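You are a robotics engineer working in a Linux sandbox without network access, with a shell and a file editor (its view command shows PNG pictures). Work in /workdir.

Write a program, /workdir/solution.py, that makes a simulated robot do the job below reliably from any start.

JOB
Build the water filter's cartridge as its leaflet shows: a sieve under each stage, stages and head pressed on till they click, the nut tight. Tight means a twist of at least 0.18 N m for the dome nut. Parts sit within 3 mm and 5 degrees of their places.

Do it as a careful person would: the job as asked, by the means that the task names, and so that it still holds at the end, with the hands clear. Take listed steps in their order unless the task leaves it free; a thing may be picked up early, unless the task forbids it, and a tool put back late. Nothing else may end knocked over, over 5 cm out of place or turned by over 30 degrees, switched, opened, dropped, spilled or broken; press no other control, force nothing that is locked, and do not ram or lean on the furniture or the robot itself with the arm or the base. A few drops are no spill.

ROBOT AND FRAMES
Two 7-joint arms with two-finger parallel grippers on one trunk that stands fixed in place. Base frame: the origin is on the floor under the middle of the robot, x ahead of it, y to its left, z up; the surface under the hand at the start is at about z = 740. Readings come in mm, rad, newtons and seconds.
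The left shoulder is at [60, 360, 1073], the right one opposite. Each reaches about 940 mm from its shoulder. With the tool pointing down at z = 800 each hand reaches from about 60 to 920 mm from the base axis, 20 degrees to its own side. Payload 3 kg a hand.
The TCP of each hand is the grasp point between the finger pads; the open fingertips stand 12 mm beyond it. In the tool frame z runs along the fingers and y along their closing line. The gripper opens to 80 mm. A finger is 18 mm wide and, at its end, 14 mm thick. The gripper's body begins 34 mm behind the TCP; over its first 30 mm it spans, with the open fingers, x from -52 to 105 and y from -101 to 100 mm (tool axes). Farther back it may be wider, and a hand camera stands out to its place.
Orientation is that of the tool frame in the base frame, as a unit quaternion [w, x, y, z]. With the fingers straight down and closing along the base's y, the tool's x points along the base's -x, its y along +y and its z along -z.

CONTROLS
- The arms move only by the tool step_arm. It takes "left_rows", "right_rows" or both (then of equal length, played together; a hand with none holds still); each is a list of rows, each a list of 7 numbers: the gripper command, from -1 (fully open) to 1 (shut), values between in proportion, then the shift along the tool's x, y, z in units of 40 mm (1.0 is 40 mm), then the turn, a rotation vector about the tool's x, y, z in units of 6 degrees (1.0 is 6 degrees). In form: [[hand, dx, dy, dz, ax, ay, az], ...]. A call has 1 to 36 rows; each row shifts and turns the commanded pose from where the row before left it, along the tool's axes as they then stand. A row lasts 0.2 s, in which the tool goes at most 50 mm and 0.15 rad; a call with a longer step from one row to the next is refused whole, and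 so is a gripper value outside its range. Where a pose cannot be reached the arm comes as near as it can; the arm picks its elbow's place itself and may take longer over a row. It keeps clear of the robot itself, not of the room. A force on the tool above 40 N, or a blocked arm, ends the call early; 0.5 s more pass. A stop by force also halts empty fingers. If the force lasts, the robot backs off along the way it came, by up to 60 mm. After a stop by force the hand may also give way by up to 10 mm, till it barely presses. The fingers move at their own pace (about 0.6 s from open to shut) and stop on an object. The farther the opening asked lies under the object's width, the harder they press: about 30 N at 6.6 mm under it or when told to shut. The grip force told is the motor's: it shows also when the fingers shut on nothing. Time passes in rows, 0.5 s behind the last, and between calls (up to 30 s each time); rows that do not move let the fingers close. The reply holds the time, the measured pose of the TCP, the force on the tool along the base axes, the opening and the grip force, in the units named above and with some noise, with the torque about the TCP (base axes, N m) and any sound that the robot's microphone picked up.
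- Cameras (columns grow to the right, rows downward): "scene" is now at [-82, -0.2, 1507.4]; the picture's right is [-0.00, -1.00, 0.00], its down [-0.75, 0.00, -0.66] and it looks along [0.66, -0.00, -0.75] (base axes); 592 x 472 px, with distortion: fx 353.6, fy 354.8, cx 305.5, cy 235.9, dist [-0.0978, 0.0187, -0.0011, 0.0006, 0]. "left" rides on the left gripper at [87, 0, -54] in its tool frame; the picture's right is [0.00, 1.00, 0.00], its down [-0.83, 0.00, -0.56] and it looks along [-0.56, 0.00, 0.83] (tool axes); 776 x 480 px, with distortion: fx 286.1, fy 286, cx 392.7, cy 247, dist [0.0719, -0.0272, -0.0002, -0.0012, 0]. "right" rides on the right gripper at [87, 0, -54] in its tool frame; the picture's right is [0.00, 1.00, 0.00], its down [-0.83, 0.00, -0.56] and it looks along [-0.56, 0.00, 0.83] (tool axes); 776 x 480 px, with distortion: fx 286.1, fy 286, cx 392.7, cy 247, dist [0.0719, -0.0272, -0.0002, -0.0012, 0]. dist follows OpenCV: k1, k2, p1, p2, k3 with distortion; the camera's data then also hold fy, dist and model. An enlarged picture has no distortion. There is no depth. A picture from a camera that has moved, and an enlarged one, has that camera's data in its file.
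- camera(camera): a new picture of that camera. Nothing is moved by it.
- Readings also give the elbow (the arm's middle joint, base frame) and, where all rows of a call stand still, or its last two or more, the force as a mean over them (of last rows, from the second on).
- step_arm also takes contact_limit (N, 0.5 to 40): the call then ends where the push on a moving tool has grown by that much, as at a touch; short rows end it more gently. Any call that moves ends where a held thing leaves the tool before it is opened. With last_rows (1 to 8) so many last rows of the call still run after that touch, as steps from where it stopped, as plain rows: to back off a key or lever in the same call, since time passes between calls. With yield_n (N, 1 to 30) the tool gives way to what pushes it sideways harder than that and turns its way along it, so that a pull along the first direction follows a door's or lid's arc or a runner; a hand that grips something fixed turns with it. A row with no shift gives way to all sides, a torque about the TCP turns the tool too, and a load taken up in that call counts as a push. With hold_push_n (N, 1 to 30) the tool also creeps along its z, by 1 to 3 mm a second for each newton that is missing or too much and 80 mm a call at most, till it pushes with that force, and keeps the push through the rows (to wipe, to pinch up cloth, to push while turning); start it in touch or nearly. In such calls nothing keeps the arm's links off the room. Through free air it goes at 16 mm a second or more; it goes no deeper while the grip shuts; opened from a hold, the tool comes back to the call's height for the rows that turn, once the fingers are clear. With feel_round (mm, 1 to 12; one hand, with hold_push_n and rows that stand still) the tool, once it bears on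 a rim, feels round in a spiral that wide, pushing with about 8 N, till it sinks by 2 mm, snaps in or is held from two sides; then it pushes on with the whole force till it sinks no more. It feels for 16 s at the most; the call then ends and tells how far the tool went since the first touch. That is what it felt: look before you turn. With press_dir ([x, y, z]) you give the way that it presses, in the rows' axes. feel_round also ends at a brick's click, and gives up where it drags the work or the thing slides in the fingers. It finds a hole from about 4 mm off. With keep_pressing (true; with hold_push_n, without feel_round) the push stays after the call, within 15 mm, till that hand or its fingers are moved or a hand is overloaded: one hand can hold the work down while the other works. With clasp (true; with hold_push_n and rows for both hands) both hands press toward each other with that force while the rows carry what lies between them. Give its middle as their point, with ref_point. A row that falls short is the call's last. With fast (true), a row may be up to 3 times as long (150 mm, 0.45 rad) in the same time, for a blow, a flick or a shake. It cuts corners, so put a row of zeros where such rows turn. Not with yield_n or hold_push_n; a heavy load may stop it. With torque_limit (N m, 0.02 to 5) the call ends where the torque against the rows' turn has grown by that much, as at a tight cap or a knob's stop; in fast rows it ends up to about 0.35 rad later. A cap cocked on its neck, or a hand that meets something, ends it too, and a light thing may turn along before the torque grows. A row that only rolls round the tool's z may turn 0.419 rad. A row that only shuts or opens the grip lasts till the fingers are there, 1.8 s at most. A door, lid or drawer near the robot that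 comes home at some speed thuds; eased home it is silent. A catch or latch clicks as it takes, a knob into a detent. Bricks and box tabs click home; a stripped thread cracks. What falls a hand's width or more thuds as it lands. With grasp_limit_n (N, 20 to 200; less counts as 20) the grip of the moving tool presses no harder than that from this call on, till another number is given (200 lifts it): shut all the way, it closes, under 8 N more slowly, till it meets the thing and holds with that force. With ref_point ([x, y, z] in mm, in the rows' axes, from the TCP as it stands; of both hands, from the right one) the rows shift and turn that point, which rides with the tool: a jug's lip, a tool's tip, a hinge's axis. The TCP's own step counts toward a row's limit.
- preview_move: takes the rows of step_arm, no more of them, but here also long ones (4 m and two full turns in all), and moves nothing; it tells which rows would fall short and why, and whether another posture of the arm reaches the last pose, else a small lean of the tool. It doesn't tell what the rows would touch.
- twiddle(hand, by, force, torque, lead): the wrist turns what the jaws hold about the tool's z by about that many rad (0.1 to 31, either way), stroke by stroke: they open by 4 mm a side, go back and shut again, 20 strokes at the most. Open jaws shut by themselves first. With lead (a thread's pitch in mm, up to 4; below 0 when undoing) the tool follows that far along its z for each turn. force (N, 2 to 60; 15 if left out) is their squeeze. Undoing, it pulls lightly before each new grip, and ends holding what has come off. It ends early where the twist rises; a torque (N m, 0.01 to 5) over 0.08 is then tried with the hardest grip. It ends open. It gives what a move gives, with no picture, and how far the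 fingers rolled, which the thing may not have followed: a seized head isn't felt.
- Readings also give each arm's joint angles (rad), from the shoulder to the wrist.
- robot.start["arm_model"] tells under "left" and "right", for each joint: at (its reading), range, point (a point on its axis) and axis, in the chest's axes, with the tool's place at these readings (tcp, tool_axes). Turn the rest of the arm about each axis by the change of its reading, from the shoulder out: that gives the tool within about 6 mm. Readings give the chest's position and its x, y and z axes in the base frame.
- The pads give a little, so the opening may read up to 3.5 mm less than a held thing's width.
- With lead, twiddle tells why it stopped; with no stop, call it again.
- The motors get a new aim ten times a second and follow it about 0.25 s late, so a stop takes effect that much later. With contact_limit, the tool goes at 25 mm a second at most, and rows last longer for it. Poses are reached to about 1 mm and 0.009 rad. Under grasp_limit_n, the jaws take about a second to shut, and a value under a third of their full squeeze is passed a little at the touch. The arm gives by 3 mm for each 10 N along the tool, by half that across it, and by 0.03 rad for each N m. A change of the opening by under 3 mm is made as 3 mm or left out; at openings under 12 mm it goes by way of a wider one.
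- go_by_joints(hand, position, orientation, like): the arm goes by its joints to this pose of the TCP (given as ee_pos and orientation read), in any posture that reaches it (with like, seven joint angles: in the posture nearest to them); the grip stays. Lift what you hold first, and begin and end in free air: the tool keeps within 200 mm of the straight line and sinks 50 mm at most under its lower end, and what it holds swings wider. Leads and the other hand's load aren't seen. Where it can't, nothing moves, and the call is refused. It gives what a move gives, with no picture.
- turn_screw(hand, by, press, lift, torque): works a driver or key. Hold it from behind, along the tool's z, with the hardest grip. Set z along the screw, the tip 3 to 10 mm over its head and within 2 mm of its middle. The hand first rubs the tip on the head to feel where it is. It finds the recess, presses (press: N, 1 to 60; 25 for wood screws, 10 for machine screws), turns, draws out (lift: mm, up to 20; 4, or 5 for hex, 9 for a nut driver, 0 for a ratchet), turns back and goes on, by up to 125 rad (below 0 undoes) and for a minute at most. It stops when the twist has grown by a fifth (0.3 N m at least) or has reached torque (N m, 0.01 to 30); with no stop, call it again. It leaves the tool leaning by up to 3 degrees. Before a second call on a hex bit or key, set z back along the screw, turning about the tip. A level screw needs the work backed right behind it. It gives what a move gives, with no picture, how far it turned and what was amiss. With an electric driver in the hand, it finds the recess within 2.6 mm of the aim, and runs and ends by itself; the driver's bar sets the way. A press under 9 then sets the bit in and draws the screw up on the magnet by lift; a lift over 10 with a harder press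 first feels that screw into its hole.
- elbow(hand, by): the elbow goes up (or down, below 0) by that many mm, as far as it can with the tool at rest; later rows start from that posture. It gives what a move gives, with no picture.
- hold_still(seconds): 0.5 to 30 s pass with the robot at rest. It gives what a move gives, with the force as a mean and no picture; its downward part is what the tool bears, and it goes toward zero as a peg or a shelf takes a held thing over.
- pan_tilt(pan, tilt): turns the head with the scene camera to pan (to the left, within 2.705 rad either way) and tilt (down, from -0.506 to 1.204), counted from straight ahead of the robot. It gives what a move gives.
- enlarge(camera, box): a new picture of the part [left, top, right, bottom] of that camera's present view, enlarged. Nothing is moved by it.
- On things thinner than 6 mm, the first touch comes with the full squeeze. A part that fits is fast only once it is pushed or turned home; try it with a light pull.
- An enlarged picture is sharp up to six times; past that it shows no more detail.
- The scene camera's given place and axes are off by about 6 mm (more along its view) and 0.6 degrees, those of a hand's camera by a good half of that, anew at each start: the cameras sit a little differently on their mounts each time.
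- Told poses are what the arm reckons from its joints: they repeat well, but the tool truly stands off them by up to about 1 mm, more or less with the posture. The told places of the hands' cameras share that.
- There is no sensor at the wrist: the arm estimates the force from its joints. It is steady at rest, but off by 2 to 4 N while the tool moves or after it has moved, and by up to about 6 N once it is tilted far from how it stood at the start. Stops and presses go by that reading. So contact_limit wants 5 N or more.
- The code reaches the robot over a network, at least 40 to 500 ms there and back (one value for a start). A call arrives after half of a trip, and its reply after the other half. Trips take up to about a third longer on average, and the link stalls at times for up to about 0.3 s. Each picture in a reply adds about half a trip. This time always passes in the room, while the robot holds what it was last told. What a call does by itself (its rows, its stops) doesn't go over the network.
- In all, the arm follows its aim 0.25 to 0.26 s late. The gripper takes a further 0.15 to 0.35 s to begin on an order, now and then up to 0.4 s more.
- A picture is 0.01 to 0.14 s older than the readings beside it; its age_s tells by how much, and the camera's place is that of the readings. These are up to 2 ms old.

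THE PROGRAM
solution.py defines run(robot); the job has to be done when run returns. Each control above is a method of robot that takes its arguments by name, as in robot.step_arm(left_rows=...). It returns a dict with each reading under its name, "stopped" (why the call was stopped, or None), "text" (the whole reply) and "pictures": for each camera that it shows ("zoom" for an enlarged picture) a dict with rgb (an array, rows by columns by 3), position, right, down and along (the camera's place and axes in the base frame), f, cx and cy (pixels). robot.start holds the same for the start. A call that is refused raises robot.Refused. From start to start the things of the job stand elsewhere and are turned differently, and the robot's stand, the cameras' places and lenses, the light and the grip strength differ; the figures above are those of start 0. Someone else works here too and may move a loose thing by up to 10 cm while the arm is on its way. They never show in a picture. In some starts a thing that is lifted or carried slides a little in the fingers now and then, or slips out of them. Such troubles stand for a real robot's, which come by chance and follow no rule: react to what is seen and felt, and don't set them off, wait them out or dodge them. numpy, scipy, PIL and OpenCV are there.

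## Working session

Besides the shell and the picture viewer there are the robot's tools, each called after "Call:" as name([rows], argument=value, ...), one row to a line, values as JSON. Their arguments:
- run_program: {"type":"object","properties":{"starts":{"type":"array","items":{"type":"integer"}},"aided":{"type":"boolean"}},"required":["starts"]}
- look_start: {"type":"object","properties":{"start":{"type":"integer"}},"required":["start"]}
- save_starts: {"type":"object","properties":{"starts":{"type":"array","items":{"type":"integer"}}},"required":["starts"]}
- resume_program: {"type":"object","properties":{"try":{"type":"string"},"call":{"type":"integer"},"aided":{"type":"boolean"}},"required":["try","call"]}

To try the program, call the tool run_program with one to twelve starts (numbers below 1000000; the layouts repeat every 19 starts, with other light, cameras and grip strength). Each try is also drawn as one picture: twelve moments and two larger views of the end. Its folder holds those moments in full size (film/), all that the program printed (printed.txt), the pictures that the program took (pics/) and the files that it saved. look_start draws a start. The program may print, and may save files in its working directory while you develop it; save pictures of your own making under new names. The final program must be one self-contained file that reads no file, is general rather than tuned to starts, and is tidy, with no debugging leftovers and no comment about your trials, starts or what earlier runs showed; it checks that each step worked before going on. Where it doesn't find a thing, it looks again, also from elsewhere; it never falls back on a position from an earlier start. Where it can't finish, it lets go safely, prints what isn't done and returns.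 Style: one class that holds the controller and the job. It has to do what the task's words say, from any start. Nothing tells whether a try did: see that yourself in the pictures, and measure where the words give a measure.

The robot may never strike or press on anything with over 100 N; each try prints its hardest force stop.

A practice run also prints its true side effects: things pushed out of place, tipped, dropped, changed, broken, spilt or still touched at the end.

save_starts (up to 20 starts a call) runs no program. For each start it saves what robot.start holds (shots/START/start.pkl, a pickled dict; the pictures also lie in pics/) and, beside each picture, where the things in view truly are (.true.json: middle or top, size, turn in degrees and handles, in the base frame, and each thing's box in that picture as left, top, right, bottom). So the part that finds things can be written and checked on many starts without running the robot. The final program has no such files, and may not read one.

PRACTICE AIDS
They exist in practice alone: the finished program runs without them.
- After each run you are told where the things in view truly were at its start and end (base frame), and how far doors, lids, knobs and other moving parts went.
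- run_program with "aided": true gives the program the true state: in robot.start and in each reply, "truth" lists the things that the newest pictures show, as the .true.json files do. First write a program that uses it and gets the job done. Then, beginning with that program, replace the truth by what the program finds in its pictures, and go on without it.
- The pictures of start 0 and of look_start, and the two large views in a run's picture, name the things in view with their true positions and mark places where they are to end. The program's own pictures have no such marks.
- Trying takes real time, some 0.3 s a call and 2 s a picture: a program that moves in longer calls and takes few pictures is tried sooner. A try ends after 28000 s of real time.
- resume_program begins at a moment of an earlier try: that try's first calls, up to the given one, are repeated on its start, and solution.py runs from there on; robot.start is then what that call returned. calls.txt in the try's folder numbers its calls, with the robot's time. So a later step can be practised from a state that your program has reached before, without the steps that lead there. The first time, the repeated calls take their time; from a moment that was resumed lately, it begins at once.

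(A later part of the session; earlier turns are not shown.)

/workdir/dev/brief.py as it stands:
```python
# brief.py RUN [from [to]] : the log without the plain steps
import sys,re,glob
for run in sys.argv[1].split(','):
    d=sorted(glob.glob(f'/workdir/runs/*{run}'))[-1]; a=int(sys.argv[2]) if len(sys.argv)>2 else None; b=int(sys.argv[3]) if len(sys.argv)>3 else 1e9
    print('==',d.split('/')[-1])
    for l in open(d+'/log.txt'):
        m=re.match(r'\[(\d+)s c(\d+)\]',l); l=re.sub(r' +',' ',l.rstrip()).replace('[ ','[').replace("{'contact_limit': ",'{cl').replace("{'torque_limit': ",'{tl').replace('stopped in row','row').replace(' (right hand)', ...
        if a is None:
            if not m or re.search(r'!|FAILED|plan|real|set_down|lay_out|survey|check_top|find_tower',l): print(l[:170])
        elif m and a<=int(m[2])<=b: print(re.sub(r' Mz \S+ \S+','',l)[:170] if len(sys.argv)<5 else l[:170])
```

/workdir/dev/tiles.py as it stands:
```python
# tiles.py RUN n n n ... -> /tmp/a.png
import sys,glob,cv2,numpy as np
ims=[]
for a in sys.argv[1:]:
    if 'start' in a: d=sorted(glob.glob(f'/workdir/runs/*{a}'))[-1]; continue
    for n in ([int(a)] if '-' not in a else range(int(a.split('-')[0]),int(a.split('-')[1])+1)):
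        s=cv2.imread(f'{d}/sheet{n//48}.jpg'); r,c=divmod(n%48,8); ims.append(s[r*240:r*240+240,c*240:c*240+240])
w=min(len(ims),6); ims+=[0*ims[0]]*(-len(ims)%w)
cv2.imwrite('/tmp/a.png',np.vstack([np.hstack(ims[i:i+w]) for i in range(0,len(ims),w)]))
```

```bash
cd /workdir && for s in 57 58 62 70; do echo == $s; grep -n -E "conf#|!!|drop|tighten" runs/025_start$s/log.txt | tail -32 | cut -c1-130; done
```

```text
== 57
412:[789s c364]  stroke 180 drop 0.0
413:[789s c365]   conf#79 see_nut nut mark 0.46 at [ 653.8   25.3 1028.2] tilt 0.0 vs guess [-0.5 -0.4 -0.2] 1
420:[804s c370]  stroke 180 drop -0.01
421:[804s c371]   conf#80 see_nut nut mark 0.39 at [ 653.7   25.2 1027.7] tilt 0.0 vs guess [-0.6 -0.5 -0. ] 0
428:[819s c376]  stroke 180 drop -0.01
429:[819s c377]   conf#81 see_nut nut mark 0.35 at [ 653.9   24.6 1026.6] tilt 0.0 vs guess [-0.3 -1.1 -0.6] 34
436:[834s c382]  stroke 180 drop 0.03
437:[834s c383]   conf#82 see_nut nut mark 0.15 at [ 653.5   25.  1026.2] tilt 0.0 vs guess [-0.8 -0.7  0.2] 33
438:[834s c383] !! see_nut the nut does not show on the stud
445:[851s c389] tighten
457:[872s c401]   conf#85 see_nut nut mark 0.73 at [ 654.5   25.4 1025.2] tilt 0.0 vs guess [-0.1 -0.1 -0.9] 35
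464:[884s c406]  stroke 180 drop -0.02
465:[884s c407]   conf#86 see_nut nut mark 0.44 at [ 654.4   25.3 1025.5] tilt 0.0 vs guess [-0.3 -0.2  0.8] 1
472:[898s c412]  stroke 180 drop -0.05
473:[898s c413]   conf#87 see_nut nut mark 0.40 at [ 654.5   24.9 1024.5] tilt 0.0 vs guess [-0.2 -0.5 -0.5] 31
480:[912s c418]  stroke 180 drop 0.03
481:[912s c419]   conf#88 see_nut nut mark 0.14 at [ 654.3   25.2 1023.7] tilt 0.0 vs guess [-0.3 -0.3 -0.3] 23
482:[912s c419] !! see_nut the nut does not show on the stud
489:[930s c425] tighten
498:[949s c434]   conf#91 see_nut nut mark 0.69 at [ 654.1   25.5 1022.8] tilt 0.0 vs guess [-0.2 -0.2 -1.1] 24
506:[966s c440]  stroke 180 drop -0.05
507:[966s c441]   conf#92 see_nut nut mark 0.23 at [ 654.5   24.4 1020. ] tilt 0.0 vs guess [ 0.2 -1.2 -2.3] 53
508:[966s c441] !! see_nut the nut does not show on the stud
515:[983s c447] tighten
523:[1001s c455]   conf#95 see_nut nut mark 0.69 at [ 654.1   25.1 1022.2] tilt 0.0 vs guess [-0.2 -0.2 -0.3] 0
530:[1017s c460]  stroke 180 drop -0.01
531:[1017s c461]   conf#96 see_nut nut mark 0.25 at [ 654.5   23.5 1019.4] tilt 0.0 vs guess [ 0.1 -1.7 -2.3] 52
532:[1017s c461] !! see_nut the nut does not show on the stud
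539:[1034s c467] tighten
551:[1055s c479]   conf#99 see_nut nut mark 0.71 at [ 654.3   24.9 1021.3] tilt 0.0 vs guess [-0.1 -0.2 -0. ] 9
565:[1074s c491]  stroke 180 drop 0.4
566:[1074s c491] DONE tighten
== 58
442:[751s c394] !! see_nut the nut does not show on the stud
449:[768s c400] tighten
459:[786s c410]   conf#85 see_nut nut mark 0.77 at [ 666.7  -85.  1027.3] tilt 0.0 vs guess [-0.3 -0.4 -0.3] 0
467:[798s c416]  stroke 180 drop 0.01
468:[798s c417]   conf#86 see_nut nut mark 0.18 at [ 666.6  -85.2 1025.9] tilt 0.0 vs guess [-0.5 -0.5 -0.8] 0
469:[798s c417] !! see_nut the nut does not show on the stud
476:[814s c423] tighten
488:[834s c435]   conf#89 see_nut nut mark 0.77 at [ 666.4  -85.2 1026.8] tilt 0.0 vs guess [-0.5 -0.5 -0.2] 0
495:[844s c440]  stroke 180 drop 0.06
496:[844s c441]   conf#90 see_nut nut mark 0.18 at [ 666.4  -85.3 1025.2] tilt 0.0 vs guess [-0.5 -0.6 -1.2] 0
497:[844s c441] !! see_nut the nut does not show on the stud
504:[861s c447] tighten
512:[878s c455]   conf#93 see_nut nut mark 0.77 at [ 667.  -85. 1026.] tilt 0.0 vs guess [-0.4 -0.5 -0.3] 0
520:[889s c461]  stroke 180 drop 0.02
521:[889s c462]   conf#94 see_nut nut mark 0.18 at [ 667.   -85.1 1024.5] tilt 0.0 vs guess [-0.4 -0.5 -1. ] 0
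522:[889s c462] !! see_nut the nut does not show on the stud
529:[906s c468] tighten
539:[924s c478]   conf#97 see_nut nut mark 0.76 at [ 666.8  -85.1 1024.9] tilt 0.0 vs guess [-0.5 -0.5 -0.3] 0
546:[934s c483]  stroke 180 drop 0.1
547:[934s c484]   conf#98 see_nut nut mark 0.18 at [ 666.7  -85.2 1023.8] tilt 0.0 vs guess [-0.5 -0.6 -0.6] 1
548:[934s c484] !! see_nut the nut does not show on the stud
555:[953s c490] tighten
567:[973s c502]   conf#101 see_nut nut mark 0.77 at [ 666.8  -85.2 1024.4] tilt 0.0 vs guess [-0.5 -0.5 -0.2] 1
574:[984s c507]  stroke 180 drop 0.01
575:[984s c508]   conf#102 see_nut nut mark 0.18 at [ 666.6  -85.4 1022.9] tilt 0.0 vs guess [-0.6 -0.7 -1. ] 0
576:[984s c508] !! see_nut the nut does not show on the stud
583:[1001s c514] tighten
594:[1021s c525]   conf#105 see_nut nut mark 0.75 at [ 666.8  -84.8 1023.8] tilt 0.0 vs guess [-0.5 -0.5 -0.3] 0
602:[1039s c531]  stroke 180 drop -0.03
603:[1039s c532]   conf#106 see_nut nut mark 0.18 at [ 666.6  -85.  1022.3] tilt 0.0 vs guess [-0.6 -0.7 -1. ] 1
604:[1039s c532] !! see_nut the nut does not show on the stud
605:[1039s c532] FAILED tighten
== 62
513:[850s c449]   conf#91 see_nut nut mark 0.44 at [ 609.9    9.7 1022.8] tilt 0.0 vs guess [0.  0.1 0.6] 41
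520:[868s c454]  stroke 180 drop 0.05
521:[868s c455]   conf#92 see_nut nut mark 0.14 at [ 609.7    9.5 1022. ] tilt 0.0 vs guess [-0.1 -0.1 -0.3] 25
522:[868s c455] !! see_nut the nut does not show on the stud
529:[886s c461] tighten
539:[903s c471]   conf#95 see_nut nut mark 0.70 at [ 609.4    8.7 1021.8] tilt 0.0 vs guess [-0.3 -0.6 -0.6] 23
551:[916s c481]  stroke 180 drop 0.26
552:[916s c482]   conf#96 see_nut nut mark 0.71 at [ 609.6    9.2 1021.5] tilt 0.0 vs guess [-0.2 -0.1  0.2] 24
589:[954s c517]  stroke 180 drop 0.07
590:[954s c518]   conf#97 see_nut nut mark 0.58 at [ 607.9    9.9 1020.7] tilt 0.0 vs guess [-1.9  0.5 -0.3] 25
627:[994s c553]  stroke 150 drop 0.08
628:[994s c554]   conf#98 see_nut nut mark 0.10 at [ 608.7   10.6 1017.5] tilt 0.0 vs guess [-1.1  1.2 -2.7] 26
629:[994s c554] !! see_nut the nut does not show on the stud
638:[1017s c562] tighten
647:[1034s c571]   conf#101 see_nut nut mark 0.65 at [ 601.5   12.1 1019.5] tilt 0.0 vs guess [-1.3  1.3 -0.6] 34
656:[1048s c578]  stroke 180 drop 0.26
657:[1048s c579]   conf#102 see_nut nut mark 0.70 at [ 603.2   10.  1021.9] tilt 0.0 vs guess [ 0.3 -0.8  2.9] 24
694:[1086s c614]  stroke 180 drop -0.01
695:[1086s c615]   conf#103 see_nut nut mark 0.68 at [ 601.9    9.5 1022.1] tilt 0.0 vs guess [-0.9 -1.3  0.7] 25
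732:[1125s c650]  stroke 180 drop 0.0
733:[1125s c651]   conf#104 see_nut nut mark 0.38 at [ 600.9   11.7 1018.2] tilt 0.0 vs guess [-2.   0.9 -3.3] 8
770:[1166s c686]  stroke 150 drop -0.01
771:[1166s c687]   conf#105 see_nut nut mark 0.09 at [ 602.    13.5 1013.9] tilt 0.0 vs guess [-0.9  2.6 -3.8] 20
772:[1166s c687] !! see_nut the nut does not show on the stud
781:[1187s c695] tighten
793:[1206s c707]   conf#108 see_nut nut mark 0.78 at [ 598.1    7.4 1020.9] tilt 0.0 vs guess [-0.1  0.5  3.4] 25
831:[1247s c743]  stroke 180 drop -0.04
832:[1247s c744]   conf#109 see_nut nut mark 0.58 at [ 598.     4.5 1024.6] tilt 0.0 vs guess [-0.2 -2.4  4.2] 34
862:[1278s c772]  stroke 180 drop 0.25
863:[1278s c773]   conf#110 see_nut nut mark 0.32 at [ 597.5    6.  1029. ] tilt 0.0 vs guess [-0.6 -0.9  4.9] 46
864:[1278s c773] !! see_nut the nut does not show on the stud
865:[1278s c773] FAILED tighten
== 70
451:[882s c398]   conf#83 see_nut nut mark 0.82 at [ 689.3   10.5 1027.3] tilt 0.0 vs guess [-0.6 -0.4 -0.3] 0
458:[893s c403]  stroke 180 drop 0.05
459:[893s c404]   conf#84 see_nut nut mark 0.33 at [ 689.8   10.6 1025.7] tilt 0.0 vs guess [-0.  -0.3 -1.1] 51
460:[893s c404] !! see_nut the nut does not show on the stud
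467:[912s c410] tighten
475:[930s c418]   conf#87 see_nut nut mark 0.80 at [ 689.7   10.4 1026.8] tilt 0.0 vs guess [-0.5 -0.3 -0.3] 0
482:[941s c423]  stroke 180 drop -0.01
483:[941s c424]   conf#88 see_nut nut mark 0.31 at [ 690.2   10.4 1024.7] tilt 0.0 vs guess [-0.  -0.3 -1.6] 47
484:[941s c424] !! see_nut the nut does not show on the stud
491:[961s c430] tighten
500:[980s c439]   conf#91 see_nut nut mark 0.80 at [ 689.5   10.7 1025.8] tilt 0.0 vs guess [-0.5 -0.3 -0.2] 0
508:[993s c445]  stroke 180 drop 0.04
509:[993s c446]   conf#92 see_nut nut mark 0.32 at [ 690.    10.4 1023.9] tilt 0.0 vs guess [-0.1 -0.7 -1.4] 51
510:[993s c446] !! see_nut the nut does not show on the stud
517:[1013s c452] tighten
527:[1034s c462]   conf#95 see_nut nut mark 0.82 at [ 689.7   10.7 1025.2] tilt 0.0 vs guess [-0.4 -0.3 -0.3] 1
535:[1047s c468]  stroke 180 drop 0.03
536:[1047s c469]   conf#96 see_nut nut mark 0.23 at [ 690.    10.3 1023.4] tilt 0.0 vs guess [-0.1 -0.6 -1.3] 52
537:[1047s c469] !! see_nut the nut does not show on the stud
544:[1066s c475] tighten
552:[1082s c483]   conf#99 see_nut nut mark 0.78 at [ 689.5   10.7 1024.6] tilt 0.0 vs guess [-0.3 -0.2 -0.2] 0
560:[1094s c489]  stroke 180 drop -0.07
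561:[1094s c490]   conf#100 see_nut nut mark 0.21 at [ 689.8   10.5 1022.5] tilt 0.0 vs guess [ 0.  -0.4 -1.5] 52
562:[1094s c490] !! see_nut the nut does not show on the stud
569:[1113s c496] tighten
578:[1131s c505]   conf#103 see_nut nut mark 0.78 at [ 689.8   11.  1023.5] tilt 0.0 vs guess [-0.3 -0.2 -0.4] 0
586:[1148s c511]  stroke 180 drop 0.01
587:[1148s c512]   conf#104 see_nut nut mark 0.38 at [ 690.    10.6 1022. ] tilt 0.0 vs guess [-0.  -0.5 -1. ] 49
594:[1165s c517]  stroke 180 drop 0.09
595:[1165s c518]   conf#105 see_nut nut mark 0.16 at [ 689.9   11.  1021.5] tilt 0.0 vs guess [-0.1 -0.1 -0. ] 33
596:[1165s c518] !! see_nut the nut does not show on the stud
597:[1165s c518] FAILED tighten
```

```bash
cd /workdir && python3 dev/tiles.py 025_start57 79 81 82 85 88 92 025_start58 85 86 89 90 105 106 025_start70 83 84 87 88 104 105 025_start62 91 92 95 96 97 98
```

```text
(no output)
```

View /tmp/a.png

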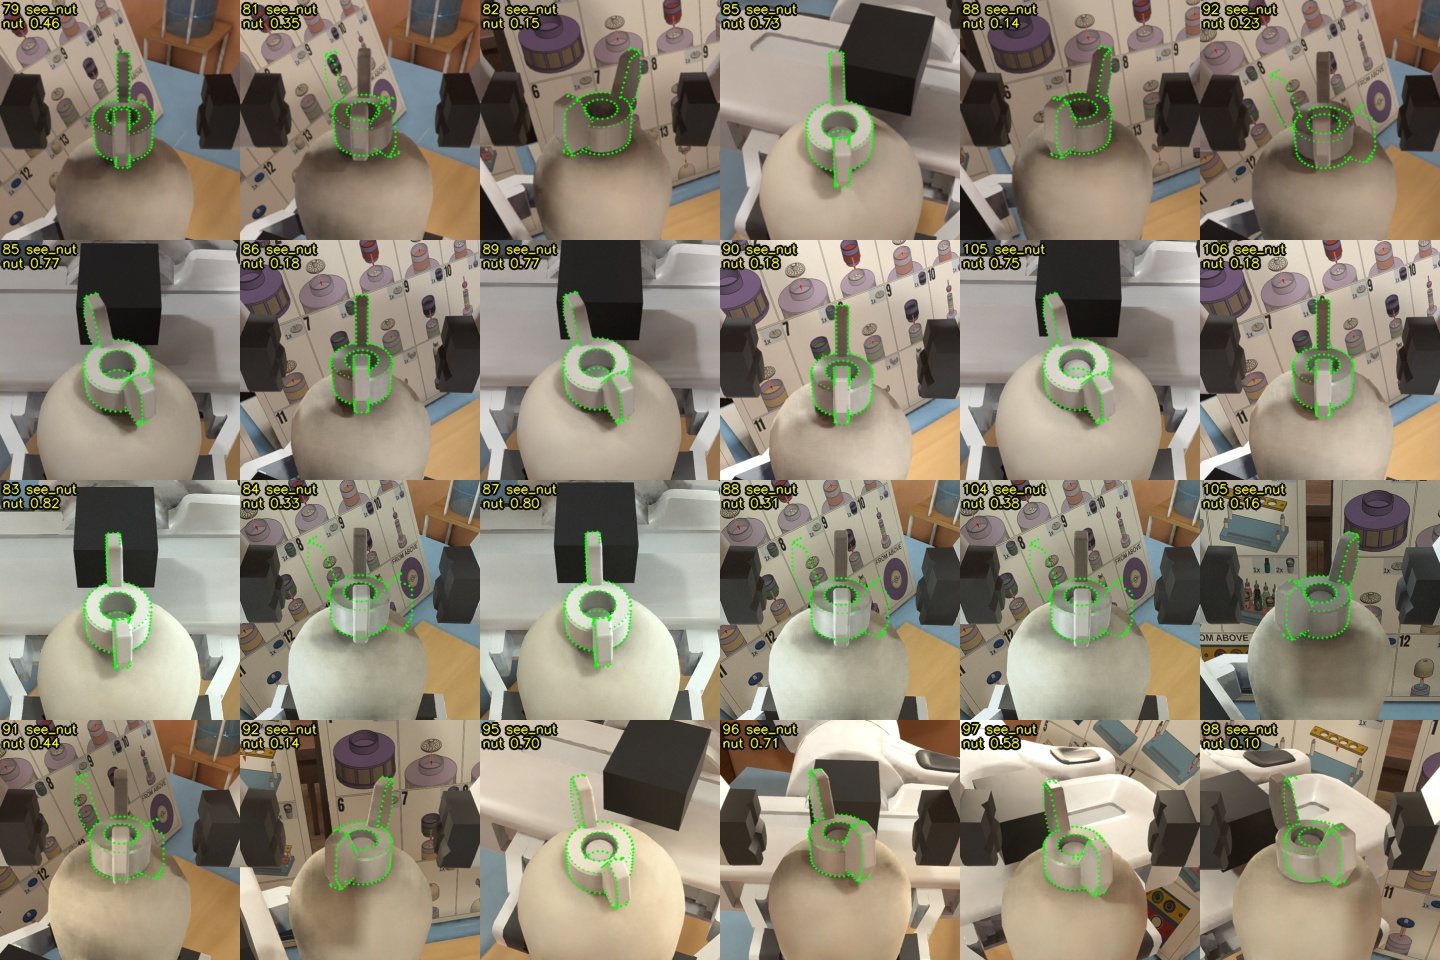

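```bash
cd /workdir && python3 dev/brief.py 025_start62 461 530 m | cut -c1-150
```

```text
== 025_start62
[886s c461] step l 14 [400.8 449.8 1101.6] F [-0.6 -1.1 -1.3] Mz -0.18 -0.38 w 78.4 0
[886s c461] tighten
[890s c462] step r 16 [610.6 10. 1087.6] F [3.1 -0.8 0. ] Mz -0.17 -0.2 w 51.5 0
[894s c463] step l 14 [593.6 82.8 966.7] F [0.1 -7.7 -3.1] Mz -0.01 -0.32 w 78.4 0
[894s c464] tower#93 dome [610.5 8.8 976.9] 0.59
[897s c465] step l 1 [599.9 57.8 965.9] F [0.2 -8.1 -2.4] Mz 0.16 -0.27 w 78.4 0
[900s c466] step l 11 {cl9} [610.5 9.5 964.4] F [-0.6 -6.4 -1.9] Mz 0.03 -0.28 w 78.4 0
[901s c467] step l 1 {cl9} [611.2 8.9 963.3] F [0. -6.5 -1.7] Mz 0.14 -0.29 w 78.4 0
[902s c468] step l 1 {cl9} [610.2 8.9 964.5] F [0.1 -6.8 -2.3] Mz 0.12 -0.29 w 78.4 0
[903s c469] step l 1 [610.3 8.9 964.6] F [0.1 -7.3 -2.1] Mz 0.14 -0.29 w 56.6 43
[903s c470] tower#94 dome [609.8 9.3 976.3] 0.68
[903s c471] conf#95 see_nut nut mark 0.70 at [609.4 8.7 1021.8] tilt 0.0 vs guess [-0.3 -0.6 -0.6] 23
[903s c471] nut above seat 0.32
[907s c472] step r 5 [609.5 9.3 1034.4] F [2.1 -0.1 0.4] Mz 0.1 -0.23 w 51.5 0
[908s c473] step r 1 [610. 9.3 1034.3] F [2.4 -0.2 0.6] Mz 0.1 -0.28 w 51.5 0
[909s c474] step r 1 [609.8 9.1 1034.3] F [1.3 -1.4 0.8] Mz 0.04 -0.32 w 18.8 44
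[910s c475] step r 27 {tl0.39} [609.8 8.9 1034.3] F [1.6 0.4 1.5] Mz 0.16 -0.45 w 18.8 44 row 3: the torque grew by the amount asked
[911s c476] step r 1 {tl0.39} [609.7 9. 1034.3] F [2.2 0.8 1.4] Mz -0.22 0.03 w 18.5 44
[912s c477] step r 1 {tl0.39} [609.5 9.2 1034.3] F [1.9 1.2 1.4] Mz -0.11 -0.03 w 18.2 44
[913s c478] step r 1 {tl0.39} [609.8 8.8 1034.3] F [1.4 1.4 0.2] Mz -0.06 -0.24 w 17.6 44
[914s c479] step r 1 {tl0.39} [609.7 9. 1034.3] F [1.8 2. 0.9] Mz -0.21 -0.02 w 17.6 44
[914s c480] step r 1 {tl0.39} [609.6 9. 1034.3] F [2.6 0.9 0.3] Mz -0.3 0.1 w 17.6 44
[916s c481] step r 1 [609.6 9.1 1034.3] F [2.4 0.6 0.4] Mz -0.15 -0.26 w 51.5 0
[916s c481] stroke 180 drop 0.26
[916s c482] conf#96 see_nut nut mark 0.71 at [609.6 9.2 1021.5] tilt 0.0 vs guess [-0.2 -0.1 0.2] 24
[916s c482] nut above seat 0.03
[918s c483] step r 4 [610. 9.2 1035.7] F [2.4 1.1 0.9] Mz -0.12 -0.19 w 51.5 0
[919s c484] step r 1 [610.1 9. 1035.5] F [2.3 1. 1.3] Mz -0.13 -0.12 w 51.5 0
[920s c485] step r 1 [610.1 8.9 1035.5] F [2.1 1.2 0.9] Mz -0.19 -0.03 w 18.8 44
[923s c486] step r 27 {tl0.39} [609.9 9.3 1035.5] F [4.5 -0.1 -0.9] Mz 0.24 -0.33 w 17.6 44 row 6: the torque grew by the amount asked
[924s c487] step r 1 {tl0.39} [609.9 9.4 1035.5] F [2.6 0.8 -0.5] Mz 0.11 -0.21 w 17.6 44 row 1: the torque grew by the amount asked
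[925s c488] step r 1 {tl0.39} [609.8 9.6 1035.5] F [3.1 0.8 -0.5] Mz 0.0 -0.15 w 17.6 44 row 1: the torque grew by the amount asked
[926s c489] step r 1 {tl0.39} [609.8 9.7 1035.5] F [3.4 1.4 -1.4] Mz -0.05 -0.15 w 17.6 44 row 1: the torque grew by the amount asked
[927s c490] step r 1 {tl0.39} [609.8 9.9 1035.4] F [4.1 1.3 -1.1] Mz 0.03 -0.23 w 17.9 44 row 1: the torque grew by the amount asked
[928s c491] step r 1 {tl0.39} [609.7 10.1 1035.4] F [3.1 0.9 -0.6] Mz -0.11 -0.26 w 17.9 44 row 1: the torque grew by the amount asked
[929s c492] step r 1 {tl0.39} [609.8 10.1 1035.4] F [3.5 -0.7 2.4] Mz -0.05 -0.27 w 17.6 44 row 1: the torque grew by the amount asked
[930s c493] step r 1 {tl0.39} [609.8 10.2 1035.4] F [1.3 0.2 1.2] Mz -0.15 -0.1 w 17.9 43 row 1: the torque grew by the amount asked
[931s c494] step r 1 {tl0.39} [609.9 10.3 1035.4] F [1.9 -0.3 0.8] Mz -0.27 -0.25 w 17.6 44 row 1: the torque grew by the amount asked
[932s c495] step r 1 {tl0.39} [609.8 10.4 1035.4] F [3.8 1. 0.1] Mz -0.26 -0.16 w 17.9 44 row 1: the torque grew by the amount asked
[933s c496] step r 1 {tl0.39} [609.6 10.4 1035.6] F [3.8 0.1 -0.6] Mz -0.18 0.01 w 17.9 44 row 1: the torque grew by the amount asked
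[934s c497] step r 1 {tl0.39} [609.6 10.5 1035.6] F [3.4 0.6 -1.3] Mz -0.1 -0.29 w 17.9 44 row 1: the torque grew by the amount asked
[935s c498] step r 1 {tl0.39} [609.7 10.8 1035.6] F [4.8 0.5 0.1] Mz -0.23 -0.19 w 17.9 44 row 1: the torque grew by the amount asked
[936s c499] step r 1 {tl0.39} [609.8 10.9 1035.6] F [1.9 -0.6 0.5] Mz -0.4 -0.03 w 17.9 44 row 1: the torque grew by the amount asked
[937s c500] step r 1 {tl0.39} [609.9 11. 1035.6] F [1.7 -1.1 0.1] Mz -0.32 -0.26 w 17.9 44 row 1: the torque grew by the amount asked
[938s c501] step r 1 {tl0.39} [610. 11.2 1035.6] F [1.6 -0.1 -1.3] Mz -0.22 -0.18 w 17.9 45 row 1: the torque grew by the amount asked
[939s c502] step r 1 {tl0.39} [610.1 11.3 1035.6] F [2.7 0.7 -0.8] Mz -0.31 -0.13 w 17.9 45 row 1: the torque grew by the amount asked
[940s c503] step r 1 {tl0.39} [610.2 11.4 1035.6] F [2.4 1.1 -1.5] Mz -0.42 -0.1 w 17.9 44 row 1: the torque grew by the amount asked
[941s c504] step r 1 {tl0.39} [610.6 11.8 1035.6] F [3.2 1.3 -1. ] Mz -0.25 -0.25 w 17.9 44 row 1: the torque grew by the amount asked
[942s c505] step r 1 {tl0.39} [610.6 11.9 1035.6] F [2.2 0.7 -0.3] Mz -0.37 -0.14 w 17.9 43 row 1: the torque grew by the amount asked
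[943s c506] step r 1 {tl0.39} [610.6 12.1 1035.6] F [1.9 1.1 -0.7] Mz -0.23 -0.25 w 17.6 44 row 1: the torque grew by the amount asked
[944s c507] step r 1 {tl0.39} [610.8 12.1 1035.6] F [1.4 0.7 -0.6] Mz -0.41 -0.14 w 17.6 44 row 1: the torque grew by the amount asked
[945s c508] step r 1 {tl0.39} [610.9 12.2 1035.6] F [3.4 -0.7 -1.2] Mz -0.19 -0.05 w 17.9 44 row 1: the torque grew by the amount asked
[946s c509] step r 1 {tl0.39} [610.9 12.3 1035.6] F [2. 0. -1.2] Mz -0.18 -0.24 w 17.6 44 row 1: the torque grew by the amount asked
[947s c510] step r 1 {tl0.39} [611. 12.5 1035.4] F [3. 1.1 -0.4] Mz -0.23 -0.38 w 17.6 44 row 1: the torque grew by the amount asked
[948s c511] step r 1 {tl0.39} [610.9 12.5 1035.4] F [1.4 1.4 0.3] Mz -0.4 -0.26 w 17.6 44 row 1: the torque grew by the amount asked
[949s c512] step r 1 {tl0.39} [610.9 12.6 1035.4] F [3.4 1.1 -0.8] Mz -0.19 -0.24 w 17.6 44 row 1: the torque grew by the amount asked
[950s c513] step r 1 {tl0.39} [610.8 12.8 1035.4] F [2.8 0.8 -0.2] Mz -0.32 -0.45 w 17.6 44 row 1: the torque grew by the amount asked
[951s c514] step r 1 {tl0.39} [611. 12.7 1035.5] F [2.4 -0.5 0.1] Mz -0.52 -0.03 w 17.6 44 row 1: the torque grew by the amount asked
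[952s c515] step r 1 {tl0.39} [610.9 12.8 1035.4] F [3.4 0.3 0. ] Mz -0.27 -0.29 w 17.6 44 row 1: the torque grew by the amount asked
[953s c516] step r 1 {tl0.39} [610.8 13. 1035.5] F [2.8 0.1 -0.3] Mz -0.25 -0.19 w 17.6 44 row 1: the torque grew by the amount asked
[954s c517] step r 1 [610.8 12.9 1035.4] F [1.8 -0.2 -0.3] Mz -0.21 -0.29 w 51.5 0
[954s c517] stroke 180 drop 0.07
[954s c518] conf#97 see_nut nut mark 0.58 at [607.9 9.9 1020.7] tilt 0.0 vs guess [-1.9 0.5 -0.3] 25
[954s c518] nut above seat -0.81
[959s c519] step r 4 [609.3 9. 1034.2] F [2.5 -0.3 -0.5] Mz -0.21 -0.22 w 51.5 0
[960s c520] step r 1 [609.3 8.9 1033.9] F [2.6 -0.4 0. ] Mz -0.19 -0.21 w 51.5 0
[961s c521] step r 1 [608.5 9.5 1034.3] F [1.2 -0.1 0.3] Mz -0.2 -0.23 w 18.8 44
[963s c522] step r 22 {tl0.39} [608.6 9.8 1034.3] F [1.5 1. -0.4] Mz -0.06 -0.28 w 17.6 44 row 6: the torque grew by the amount asked
[964s c523] step r 1 {tl0.39} [608.5 9.9 1034.3] F [2. -1. -2.2] Mz -0.33 -0.2 w 17.6 44 row 1: the torque grew by the amount asked
[965s c524] step r 1 {tl0.39} [608.5 9.9 1034.3] F [1.4 -0.3 0. ] Mz -0.21 -0.15 w 17.6 44 row 1: the torque grew by the amount asked
[966s c525] step r 1 {tl0.39} [608.3 10. 1034.3] F [2.6 -0.2 1.4] Mz -0.21 -0.18 w 17.6 44 row 1: the torque grew by the amount asked
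[967s c526] step r 1 {tl0.39} [608.2 10. 1034.3] F [3.9 -0.2 1. ] Mz -0.25 -0.17 w 17.9 44 row 1: the torque grew by the amount asked
[968s c527] step r 1 {tl0.39} [608.1 10. 1034.3] F [2.9 -1.2 1.1] Mz -0.23 -0.17 w 17.9 44 row 1: the torque grew by the amount asked
[969s c528] step r 1 {tl0.39} [608.1 10.2 1034. ] F [2.3 -0.6 1. ] Mz -0.37 -0.18 w 17.9 44 row 1: the torque grew by the amount asked
[970s c529] step r 1 {tl0.39} [607.9 10.3 1034. ] F [1.8 0.2 0.8] Mz -0.47 -0.15 w 17.9 44 row 1: the torque grew by the amount asked
[971s c530] step r 1 {tl0.39} [607.8 10.3 1034. ] F [2.3 -0.7 -0.6] Mz -0.37 -0.17 w 17.9 44 row 1: the torque grew by the amount asked
```

```bash
cd /workdir && for s in 57 60 61 64 65 66 67; do echo == $s; n=$(grep -n "DONE tighten" runs/025_start$s/log.txt | cut -d: -f1); grep "nut above" runs/025_start$s/log.txt | tail -3 | tr '\n' ' '; echo; sed -n "$((n-14)),$((n-1))p" runs/025_start$s/log.txt | sed -E 's/.*Mz (\S+) (\S+) w (\S+) (\S+).*/\1 \2 w\3 g\4/' | cut -c1-60 | tr '\n' '|'; echo; done
```

```text
== 57
[949s c434]  nut above seat 1.66 [1001s c455]  nut above seat 0.86 [1055s c479]  nut above seat 0.36 
[1055s c479]  nut above seat 0.36|-0.15 0.16 w51.5 g0|-0.14 0.16 w51.5 g0|-0.14 0.13 w51.5 g0|-0.2 0.14 w18.9 g37|-0.18 0.06 w17.8 g37|-0.21 0.16 w17.8 g37|-0.49 0.5 w17.8 g37|-0.45 0.52 w18.2 g37|-0.5 0.44 w18.6 g36|-0.51 0.49 w18.7 g36|-0.58 0.63 w18.7 g37|-0.27 0.13 w51.7 g0|[1074s c491]  stroke 180 drop 0.4|
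== 60
[1156s c579]  nut above seat -2.23 [1174s c589]  nut above seat -0.01 [1250s c643]  nut above seat -0.28 
[1250s c642]  tower#127 dome [650.4  41.3 975.4] 0.62|[1250s c643]   conf#128 see_nut nut mark 0.72 at [ 650.    4|[1250s c643]  nut above seat -0.28|-0.15 0.04 w51.8 g0|-0.17 0.04 w51.8 g0|-0.14 -0.05 w51.8 g0|-0.08 -0.05 w18.8 g29|0.05 0.0 w17.9 g29|-0.18 0.27 w17.9 g29|-0.16 0.43 w18.2 g30|-0.42 0.26 w18.5 g29|-0.54 0.38 w18.8 g29|-0.31 0.0 w51.8 g0|[1264s c653]  stroke 180 drop 0.31|
== 61
[817s c404]  nut above seat 1.61 [832s c410]  nut above seat 0.78 [865s c443]  nut above seat 0.48 
0.26 0.13 w51.6 g0|0.23 0.1 w18.8 g42|0.39 -0.22 w17.6 g42|0.34 0.07 w17.6 g42|0.33 -0.09 w17.6 g42|0.38 -0.22 w17.6 g42|0.41 -0.16 w17.6 g42|0.41 0.07 w17.8 g42|0.24 0.19 w17.8 g42|0.41 0.11 w18.0 g42|-0.04 0.41 w18.4 g42|-0.17 0.54 w18.6 g42|0.28 -0.08 w51.6 g0|[884s c457]  stroke 180 drop 0.54|
== 64
[666s c372]  nut above seat 1.43 [679s c378]  nut above seat 0.37 [692s c384]  nut above seat -0.14 
-0.44 -0.22 w17.6 g41|-0.35 -0.03 w17.6 g41|-0.4 -0.08 w17.6 g41|-0.39 -0.04 w17.8 g41|-0.54 -0.12 w17.8 g42|-0.65 0.09 w17.8 g41|-0.65 0.04 w17.8 g41|-0.78 0.06 w17.8 g41|-0.58 0.06 w17.8 g41|-0.67 0.11 w17.9 g41|-0.6 0.12 w17.9 g41|-1.08 0.51 w18.2 g41|-0.64 0.03 w52.2 g0|[714s c402]  stroke 180 drop 0.46|
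== 65
[720s c394]  nut above seat 0.5 [731s c402]  nut above seat -0.52 [779s c431]  nut above seat -1.11 
0.15 -0.12 w78.9 g0|0.11 -0.11 w57.1 g30|[779s c430]  tower#95 dome [675.6  63.7 976. ] 0.67|[779s c431]   conf#96 see_nut nut mark 0.68 at [ 674.8   63.|[779s c431]  nut above seat -1.11|-0.09 -0.04 w52.0 g0|-0.07 -0.05 w52.0 g0|-0.07 -0.09 w18.9 g30|0.09 0.04 w17.8 g30|-0.26 0.3 w18.0 g30|-0.24 0.29 w18.4 g30|-0.32 0.51 w18.9 g30|-0.14 0.05 w51.9 g0|[791s c439]  stroke 150 drop 0.32|
== 66
[881s c398]  nut above seat 0.83 [918s c422]  nut above seat -0.48 [978s c445]  nut above seat 0.76 
[978s c445]  nut above seat 0.76|-0.34 0.12 w51.5 g0|-0.31 0.12 w51.5 g0|-0.32 -0.01 w51.5 g0|-0.21 -0.04 w18.7 g44|-0.15 -0.1 w17.6 g44|-0.21 0.09 w17.6 g44|-0.3 -0.09 w17.6 g44|-0.25 -0.02 w17.6 g44|-0.29 0.0 w17.6 g44|-0.3 0.21 w17.6 g44|-0.7 0.49 w18.0 g44|-0.39 0.06 w52.2 g0|[998s c457]  stroke 180 drop 0.37|
== 67
[776s c429]  nut above seat 1.62 [790s c435]  nut above seat 0.87 [807s c442]  nut above seat 0.23 
-0.29 -0.2 w52.4 g0|-0.3 -0.18 w18.9 g42|-0.15 -0.33 w17.7 g42|-0.33 -0.21 w17.7 g42|-0.23 -0.17 w17.7 g42|-0.17 -0.22 w17.7 g42|-0.24 -0.35 w17.7 g42|-0.31 -0.24 w17.7 g42|-0.24 -0.19 w17.7 g42|-0.27 -0.05 w17.7 g42|-0.24 -0.03 w17.7 g42|-0.6 0.34 w18.3 g42|-0.24 -0.15 w52.4 g0|[824s c456]  stroke 180 drop 0.42|
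```

```bash
cd /workdir && grep -E "crack|thud|click|snap" runs/025_start62/log.txt | cut -c1-140 | tail -8; python3 dev/brief.py 025_start62 430 461 m | cut -c1-130;  python3 dev/brief.py 025_start62 552 580 m | cut -c1-130; ls runs/025_start62 runs/025_start62/film
```

```text
[207s c107]     step r 21 {'contact_limit': 26} [611.   10.  842.6] F [ 1.1 -0.4  2.6] Mz -0.06 -0.15 w 56.6 44 snap stopped in row 12 (righ
[272s c145]     step l 21 {'contact_limit': 26} [610.5   9.7 877.6] F [ 0.2  0.  -0.1] Mz -0.13 -0.25 w 58.0 44 snap stopped in row 12 (left
[339s c183]     step r 21 {'contact_limit': 26} [610.    9.1 911.1] F [1.9 0.5 1.9] Mz -0.01 -0.08 w 57.4 44 snap stopped in row 13 (right h
[413s c229]     step l 21 {'contact_limit': 26} [611.2   9.5 947.9] F [-1.2 -0.1  0.2] Mz 0.02 -0.16 w 58.0 44 snap stopped in row 13 (left 
[447s c248]     step r 21 {'contact_limit': 26} [ 612.    10.2 1001.2] F [1.4 0.2 1.5] Mz 0.02 -0.18 w 9.2 44 snap stopped in row 13 (right 
== 025_start62
[813s c430] step l 5 [596.2 68.7 965.6] F [0.3 -7.5 -2. ] Mz 0.17 -0.2 w 78.4 0
[817s c431] step l 14 [401.6 449.6 1102.1] F [0. -0.7 -0.6] Mz 0.0 -0.18 w 78.4 0
[817s c431] tighten
[821s c432] step r 16 [611.1 9.4 1086.7] F [0.7 1.2 0.3] Mz -0.01 -0.15 w 52.1 0
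[825s c433] step l 14 [594.3 81.9 963.8] F [-0.7 -7.4 -2.5] Mz 0.27 -0.15 w 78.4 0
[825s c434] tower#88 dome [610.5 10.1 977.8] 0.62
[828s c435] step l 1 [599.9 59.6 966.8] F [0.1 -6.5 -1.8] Mz 0.02 -0.18 w 78.4 0
[830s c436] step l 11 {cl9} [610.5 11.8 964.7] F [0. -7.6 -3.2] Mz 0.06 -0.16 w 78.4 0
[832s c437] step l 1 {cl9} [610.7 9.4 964.9] F [-0.2 -6.7 -2.4] Mz 0.03 -0.15 w 78.4 0
[833s c438] step l 1 {cl9} [610.8 9.4 964.9] F [-0.2 -7. -2.8] Mz 0.03 -0.15 w 78.4 0
[834s c439] step l 1 {cl9} [610.8 10.6 964.7] F [-0.1 -7.7 -2.5] Mz 0.05 -0.17 w 78.4 0
[835s c440] step l 1 {cl9} [609.9 10.4 965. ] F [0.3 -7.5 -3.1] Mz -0.03 -0.16 w 78.4 0
[836s c441] step l 1 [610. 10.4 965. ] F [0.6 -7.8 -2.9] Mz -0.04 -0.16 w 56.6 44
[836s c442] tower#89 dome [609.9 9.7 976.2] 0.68
[836s c443] conf#90 see_nut nut mark 0.76 at [609.4 9.3 1022.7] tilt 0.0 vs guess [-0.5 -0.4 -0.8] 30
[836s c443] nut above seat 1.32
[840s c444] step r 5 [610.7 9.3 1036. ] F [1.1 0.5 1.5] Mz -0.02 -0.11 w 52.1 0
[841s c445] step r 1 [610.6 9.3 1035.9] F [1.2 0.4 1.6] Mz -0.04 -0.09 w 52.1 0
[842s c446] step r 1 [610.4 9.2 1036. ] F [0.8 0.2 1.1] Mz 0.03 -0.22 w 18.8 44
[848s c447] step r 27 {tl0.39} [610.3 9.3 1035.3] F [1.7 -0.2 -1.7] Mz 0.1 -0.13 w 18.8 44
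[850s c448] step r 1 [610.5 9.3 1036. ] F [1.3 1.3 -2. ] Mz 0.07 -0.19 w 51.8 0
[850s c448] stroke 180 drop 0.01
[850s c449] conf#91 see_nut nut mark 0.44 at [609.9 9.7 1022.8] tilt 0.0 vs guess [0. 0.1 0.6] 41
[850s c449] nut above seat 1.41
[856s c450] step r 16 [610.3 8.6 1036.5] F [1.8 0.7 -1.1] Mz 0.01 -0.28 w 51.8 0
[857s c451] step r 1 [610.4 9.1 1036.8] F [1.5 1.1 -1. ] Mz 0.02 -0.13 w 51.8 0
[859s c452] step r 1 [610.4 8.9 1036.8] F [1.7 0.5 -0.5] Mz 0.07 -0.37 w 18.5 44
[867s c453] step r 27 {tl0.39} [610.9 9. 1036.3] F [2. -2.3 -0.7] Mz -0.05 -0.12 w 17.6 44
[868s c454] step r 1 [610.9 9.4 1036.8] F [1.8 0.8 -0.2] Mz -0.02 -0.18 w 51.5 0
[868s c454] stroke 180 drop 0.05
[868s c455] conf#92 see_nut nut mark 0.14 at [609.7 9.5 1022. ] tilt 0.0 vs guess [-0.1 -0.1 -0.3] 25
[868s c455] !! see_nut the nut does not show on the stud
[873s c456] step r 4 [610.6 9.4 1097.1] F [2. 2.5 -0.8] Mz -0.03 -0.27 w 51.5 0
[877s c457] step r 12 [400.6 -448.8 1101.3] F [3.1 -0.2 -0.2] Mz -0.06 -0.24 w 51.5 0
[879s c458] go_by_joints None
[880s c459] step l 1 [610.2 10.1 965. ] F [0.6 -7.4 -2.3] Mz -0.03 -0.17 w 78.4 0
[882s c460] step l 5 [597.3 69. 967.5] F [0.5 -8.2 -2.6] Mz 0.04 -0.12 w 78.4 0
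[886s c461] step l 14 [400.8 449.8 1101.6] F [-0.6 -1.1 -1.3] Mz -0.18 -0.38 w 78.4 0
[886s c461] tighten
== 025_start62
[993s c552] step r 1 {tl0.39} [604. 11.3 1034.1] F [4. 0. -0.6] Mz -0.64 -0.24 w 18.5 44 row 1: the torque grew by the amount aske
[994s c553] step r 1 [604. 11.2 1034.1] F [3.8 0.6 -0.5] Mz -0.55 -0.32 w 52.4 0
[994s c553] stroke 150 drop 0.08
[994s c554] conf#98 see_nut nut mark 0.10 at [608.7 10.6 1017.5] tilt 0.0 vs guess [-1.1 1.2 -2.7] 26
[994s c554] !! see_nut the nut does not show on the stud
[999s c555] step r 5 [602.5 11.4 1094.3] F [2.8 0.6 -1.2] Mz -0.52 -0.33 w 52.4 0
[1002s c556] step r 12 [398.7 -449.6 1100.6] F [3. 2.4 -0.4] Mz -0.5 -0.17 w 52.4 0
[1003s c557] go_by_joints None
[1004s c558] step l 1 [602.3 10.7 964.3] F [1.7 -5. -3.8] Mz -0.52 -0.25 w 78.4 0
[1006s c559] hold_still None
[1008s c560] step l 4 [636.9 59.4 966.6] F [0. -5.6 -3.8] Mz -0.22 -0.21 w 78.4 0
[1012s c561] step l 18 [399.5 450.8 1099.3] F [1.3 -0.8 -1.4] Mz 0.14 -0.15 w 78.4 0
[1017s c562] go_by_joints None
[1017s c562] tighten
[1021s c563] step r 16 [608. 9.7 1087. ] F [0.6 -0.6 0. ] Mz 0.11 -0.2 w 52.4 0
[1026s c564] step l 14 [591.9 82.4 967. ] F [0.8 -8.2 -1.9] Mz 0.0 -0.16 w 78.4 0
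[1026s c565] tower#99 dome [603. 10.1 977.4] 0.51
[1028s c566] step l 1 [590.6 59.4 967.4] F [0.5 -7.5 -3.6] Mz 0.04 -0.19 w 78.4 0
[1031s c567] step l 10 {cl9} [601. 10. 964.2] F [0.1 -6.9 -2.1] Mz 0.0 -0.2 w 78.4 0
[1032s c568] step l 1 {cl9} [603.1 10.2 964.2] F [-0.3 -7.2 -2. ] Mz 0.11 -0.2 w 78.4 0
[1034s c569] step l 1 [603. 10.2 964.5] F [-0.1 -7.2 -2.4] Mz 0.14 -0.15 w 56.8 44
[1034s c570] tower#100 dome [602.9 10.8 976.2] 0.63
[1034s c571] conf#101 see_nut nut mark 0.65 at [601.5 12.1 1019.5] tilt 0.0 vs guess [-1.3 1.3 -0.6] 34
[1034s c571] nut above seat -1.92
[1038s c572] step r 11 [601.4 10.9 1033. ] F [2.4 0.2 0.8] Mz 0.09 -0.22 w 52.4 0
[1039s c573] step r 1 [601.3 11. 1033. ] F [2.3 0. 0.7] Mz 0.08 -0.22 w 52.4 0
[1040s c574] step r 1 [602.4 11.3 1032.9] F [2.2 0.1 0.7] Mz 0.1 -0.13 w 52.4 0
[1042s c575] step r 1 [602.8 10.7 1033.8] F [2.9 0.1 3.5] Mz 0.17 -0.25 w 18.8 44
[1046s c576] step r 27 {tl0.39} [602.2 10.5 1033.4] F [3.7 0.1 -0.5] Mz 0.22 -0.27 w 17.6 44 row 10: the torque grew by the amount
[1046s c577] step r 1 {tl0.39} [602.1 10.5 1033.4] F [2.6 0.1 -0.1] Mz -0.48 0.09 w 17.6 45
[1048s c578] step r 1 [602.1 10.5 1033.3] F [2.9 0.9 -0.8] Mz -0.21 -0.15 w 51.5 0
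[1048s c578] stroke 180 drop 0.26
[1048s c579] conf#102 see_nut nut mark 0.70 at [603.2 10. 1021.9] tilt 0.0 vs guess [0.3 -0.8 2.9] 24
[1048s c579] nut above seat 0.48
[1050s c580] step r 4 [602.9 11. 1035.7] F [3.1 -1.9 0. ] Mz -0.2 -0.28 w 51.5 0
runs/025_start62:
calls.txt
film
film.png
log.txt
pics
printed.txt
sheet0.jpg
sheet1.jpg
sheet2.jpg
solution.py
state.pkl
views.pkl

runs/025_start62/film:
00_0s.png
01_48s.png
02_84s.png
03_142s.png
04_198s.png
05_304s.png
06_423s.png
07_620s.png
08_731s.png
09_902s.png
10_1055s.png
11_1297s.png
```

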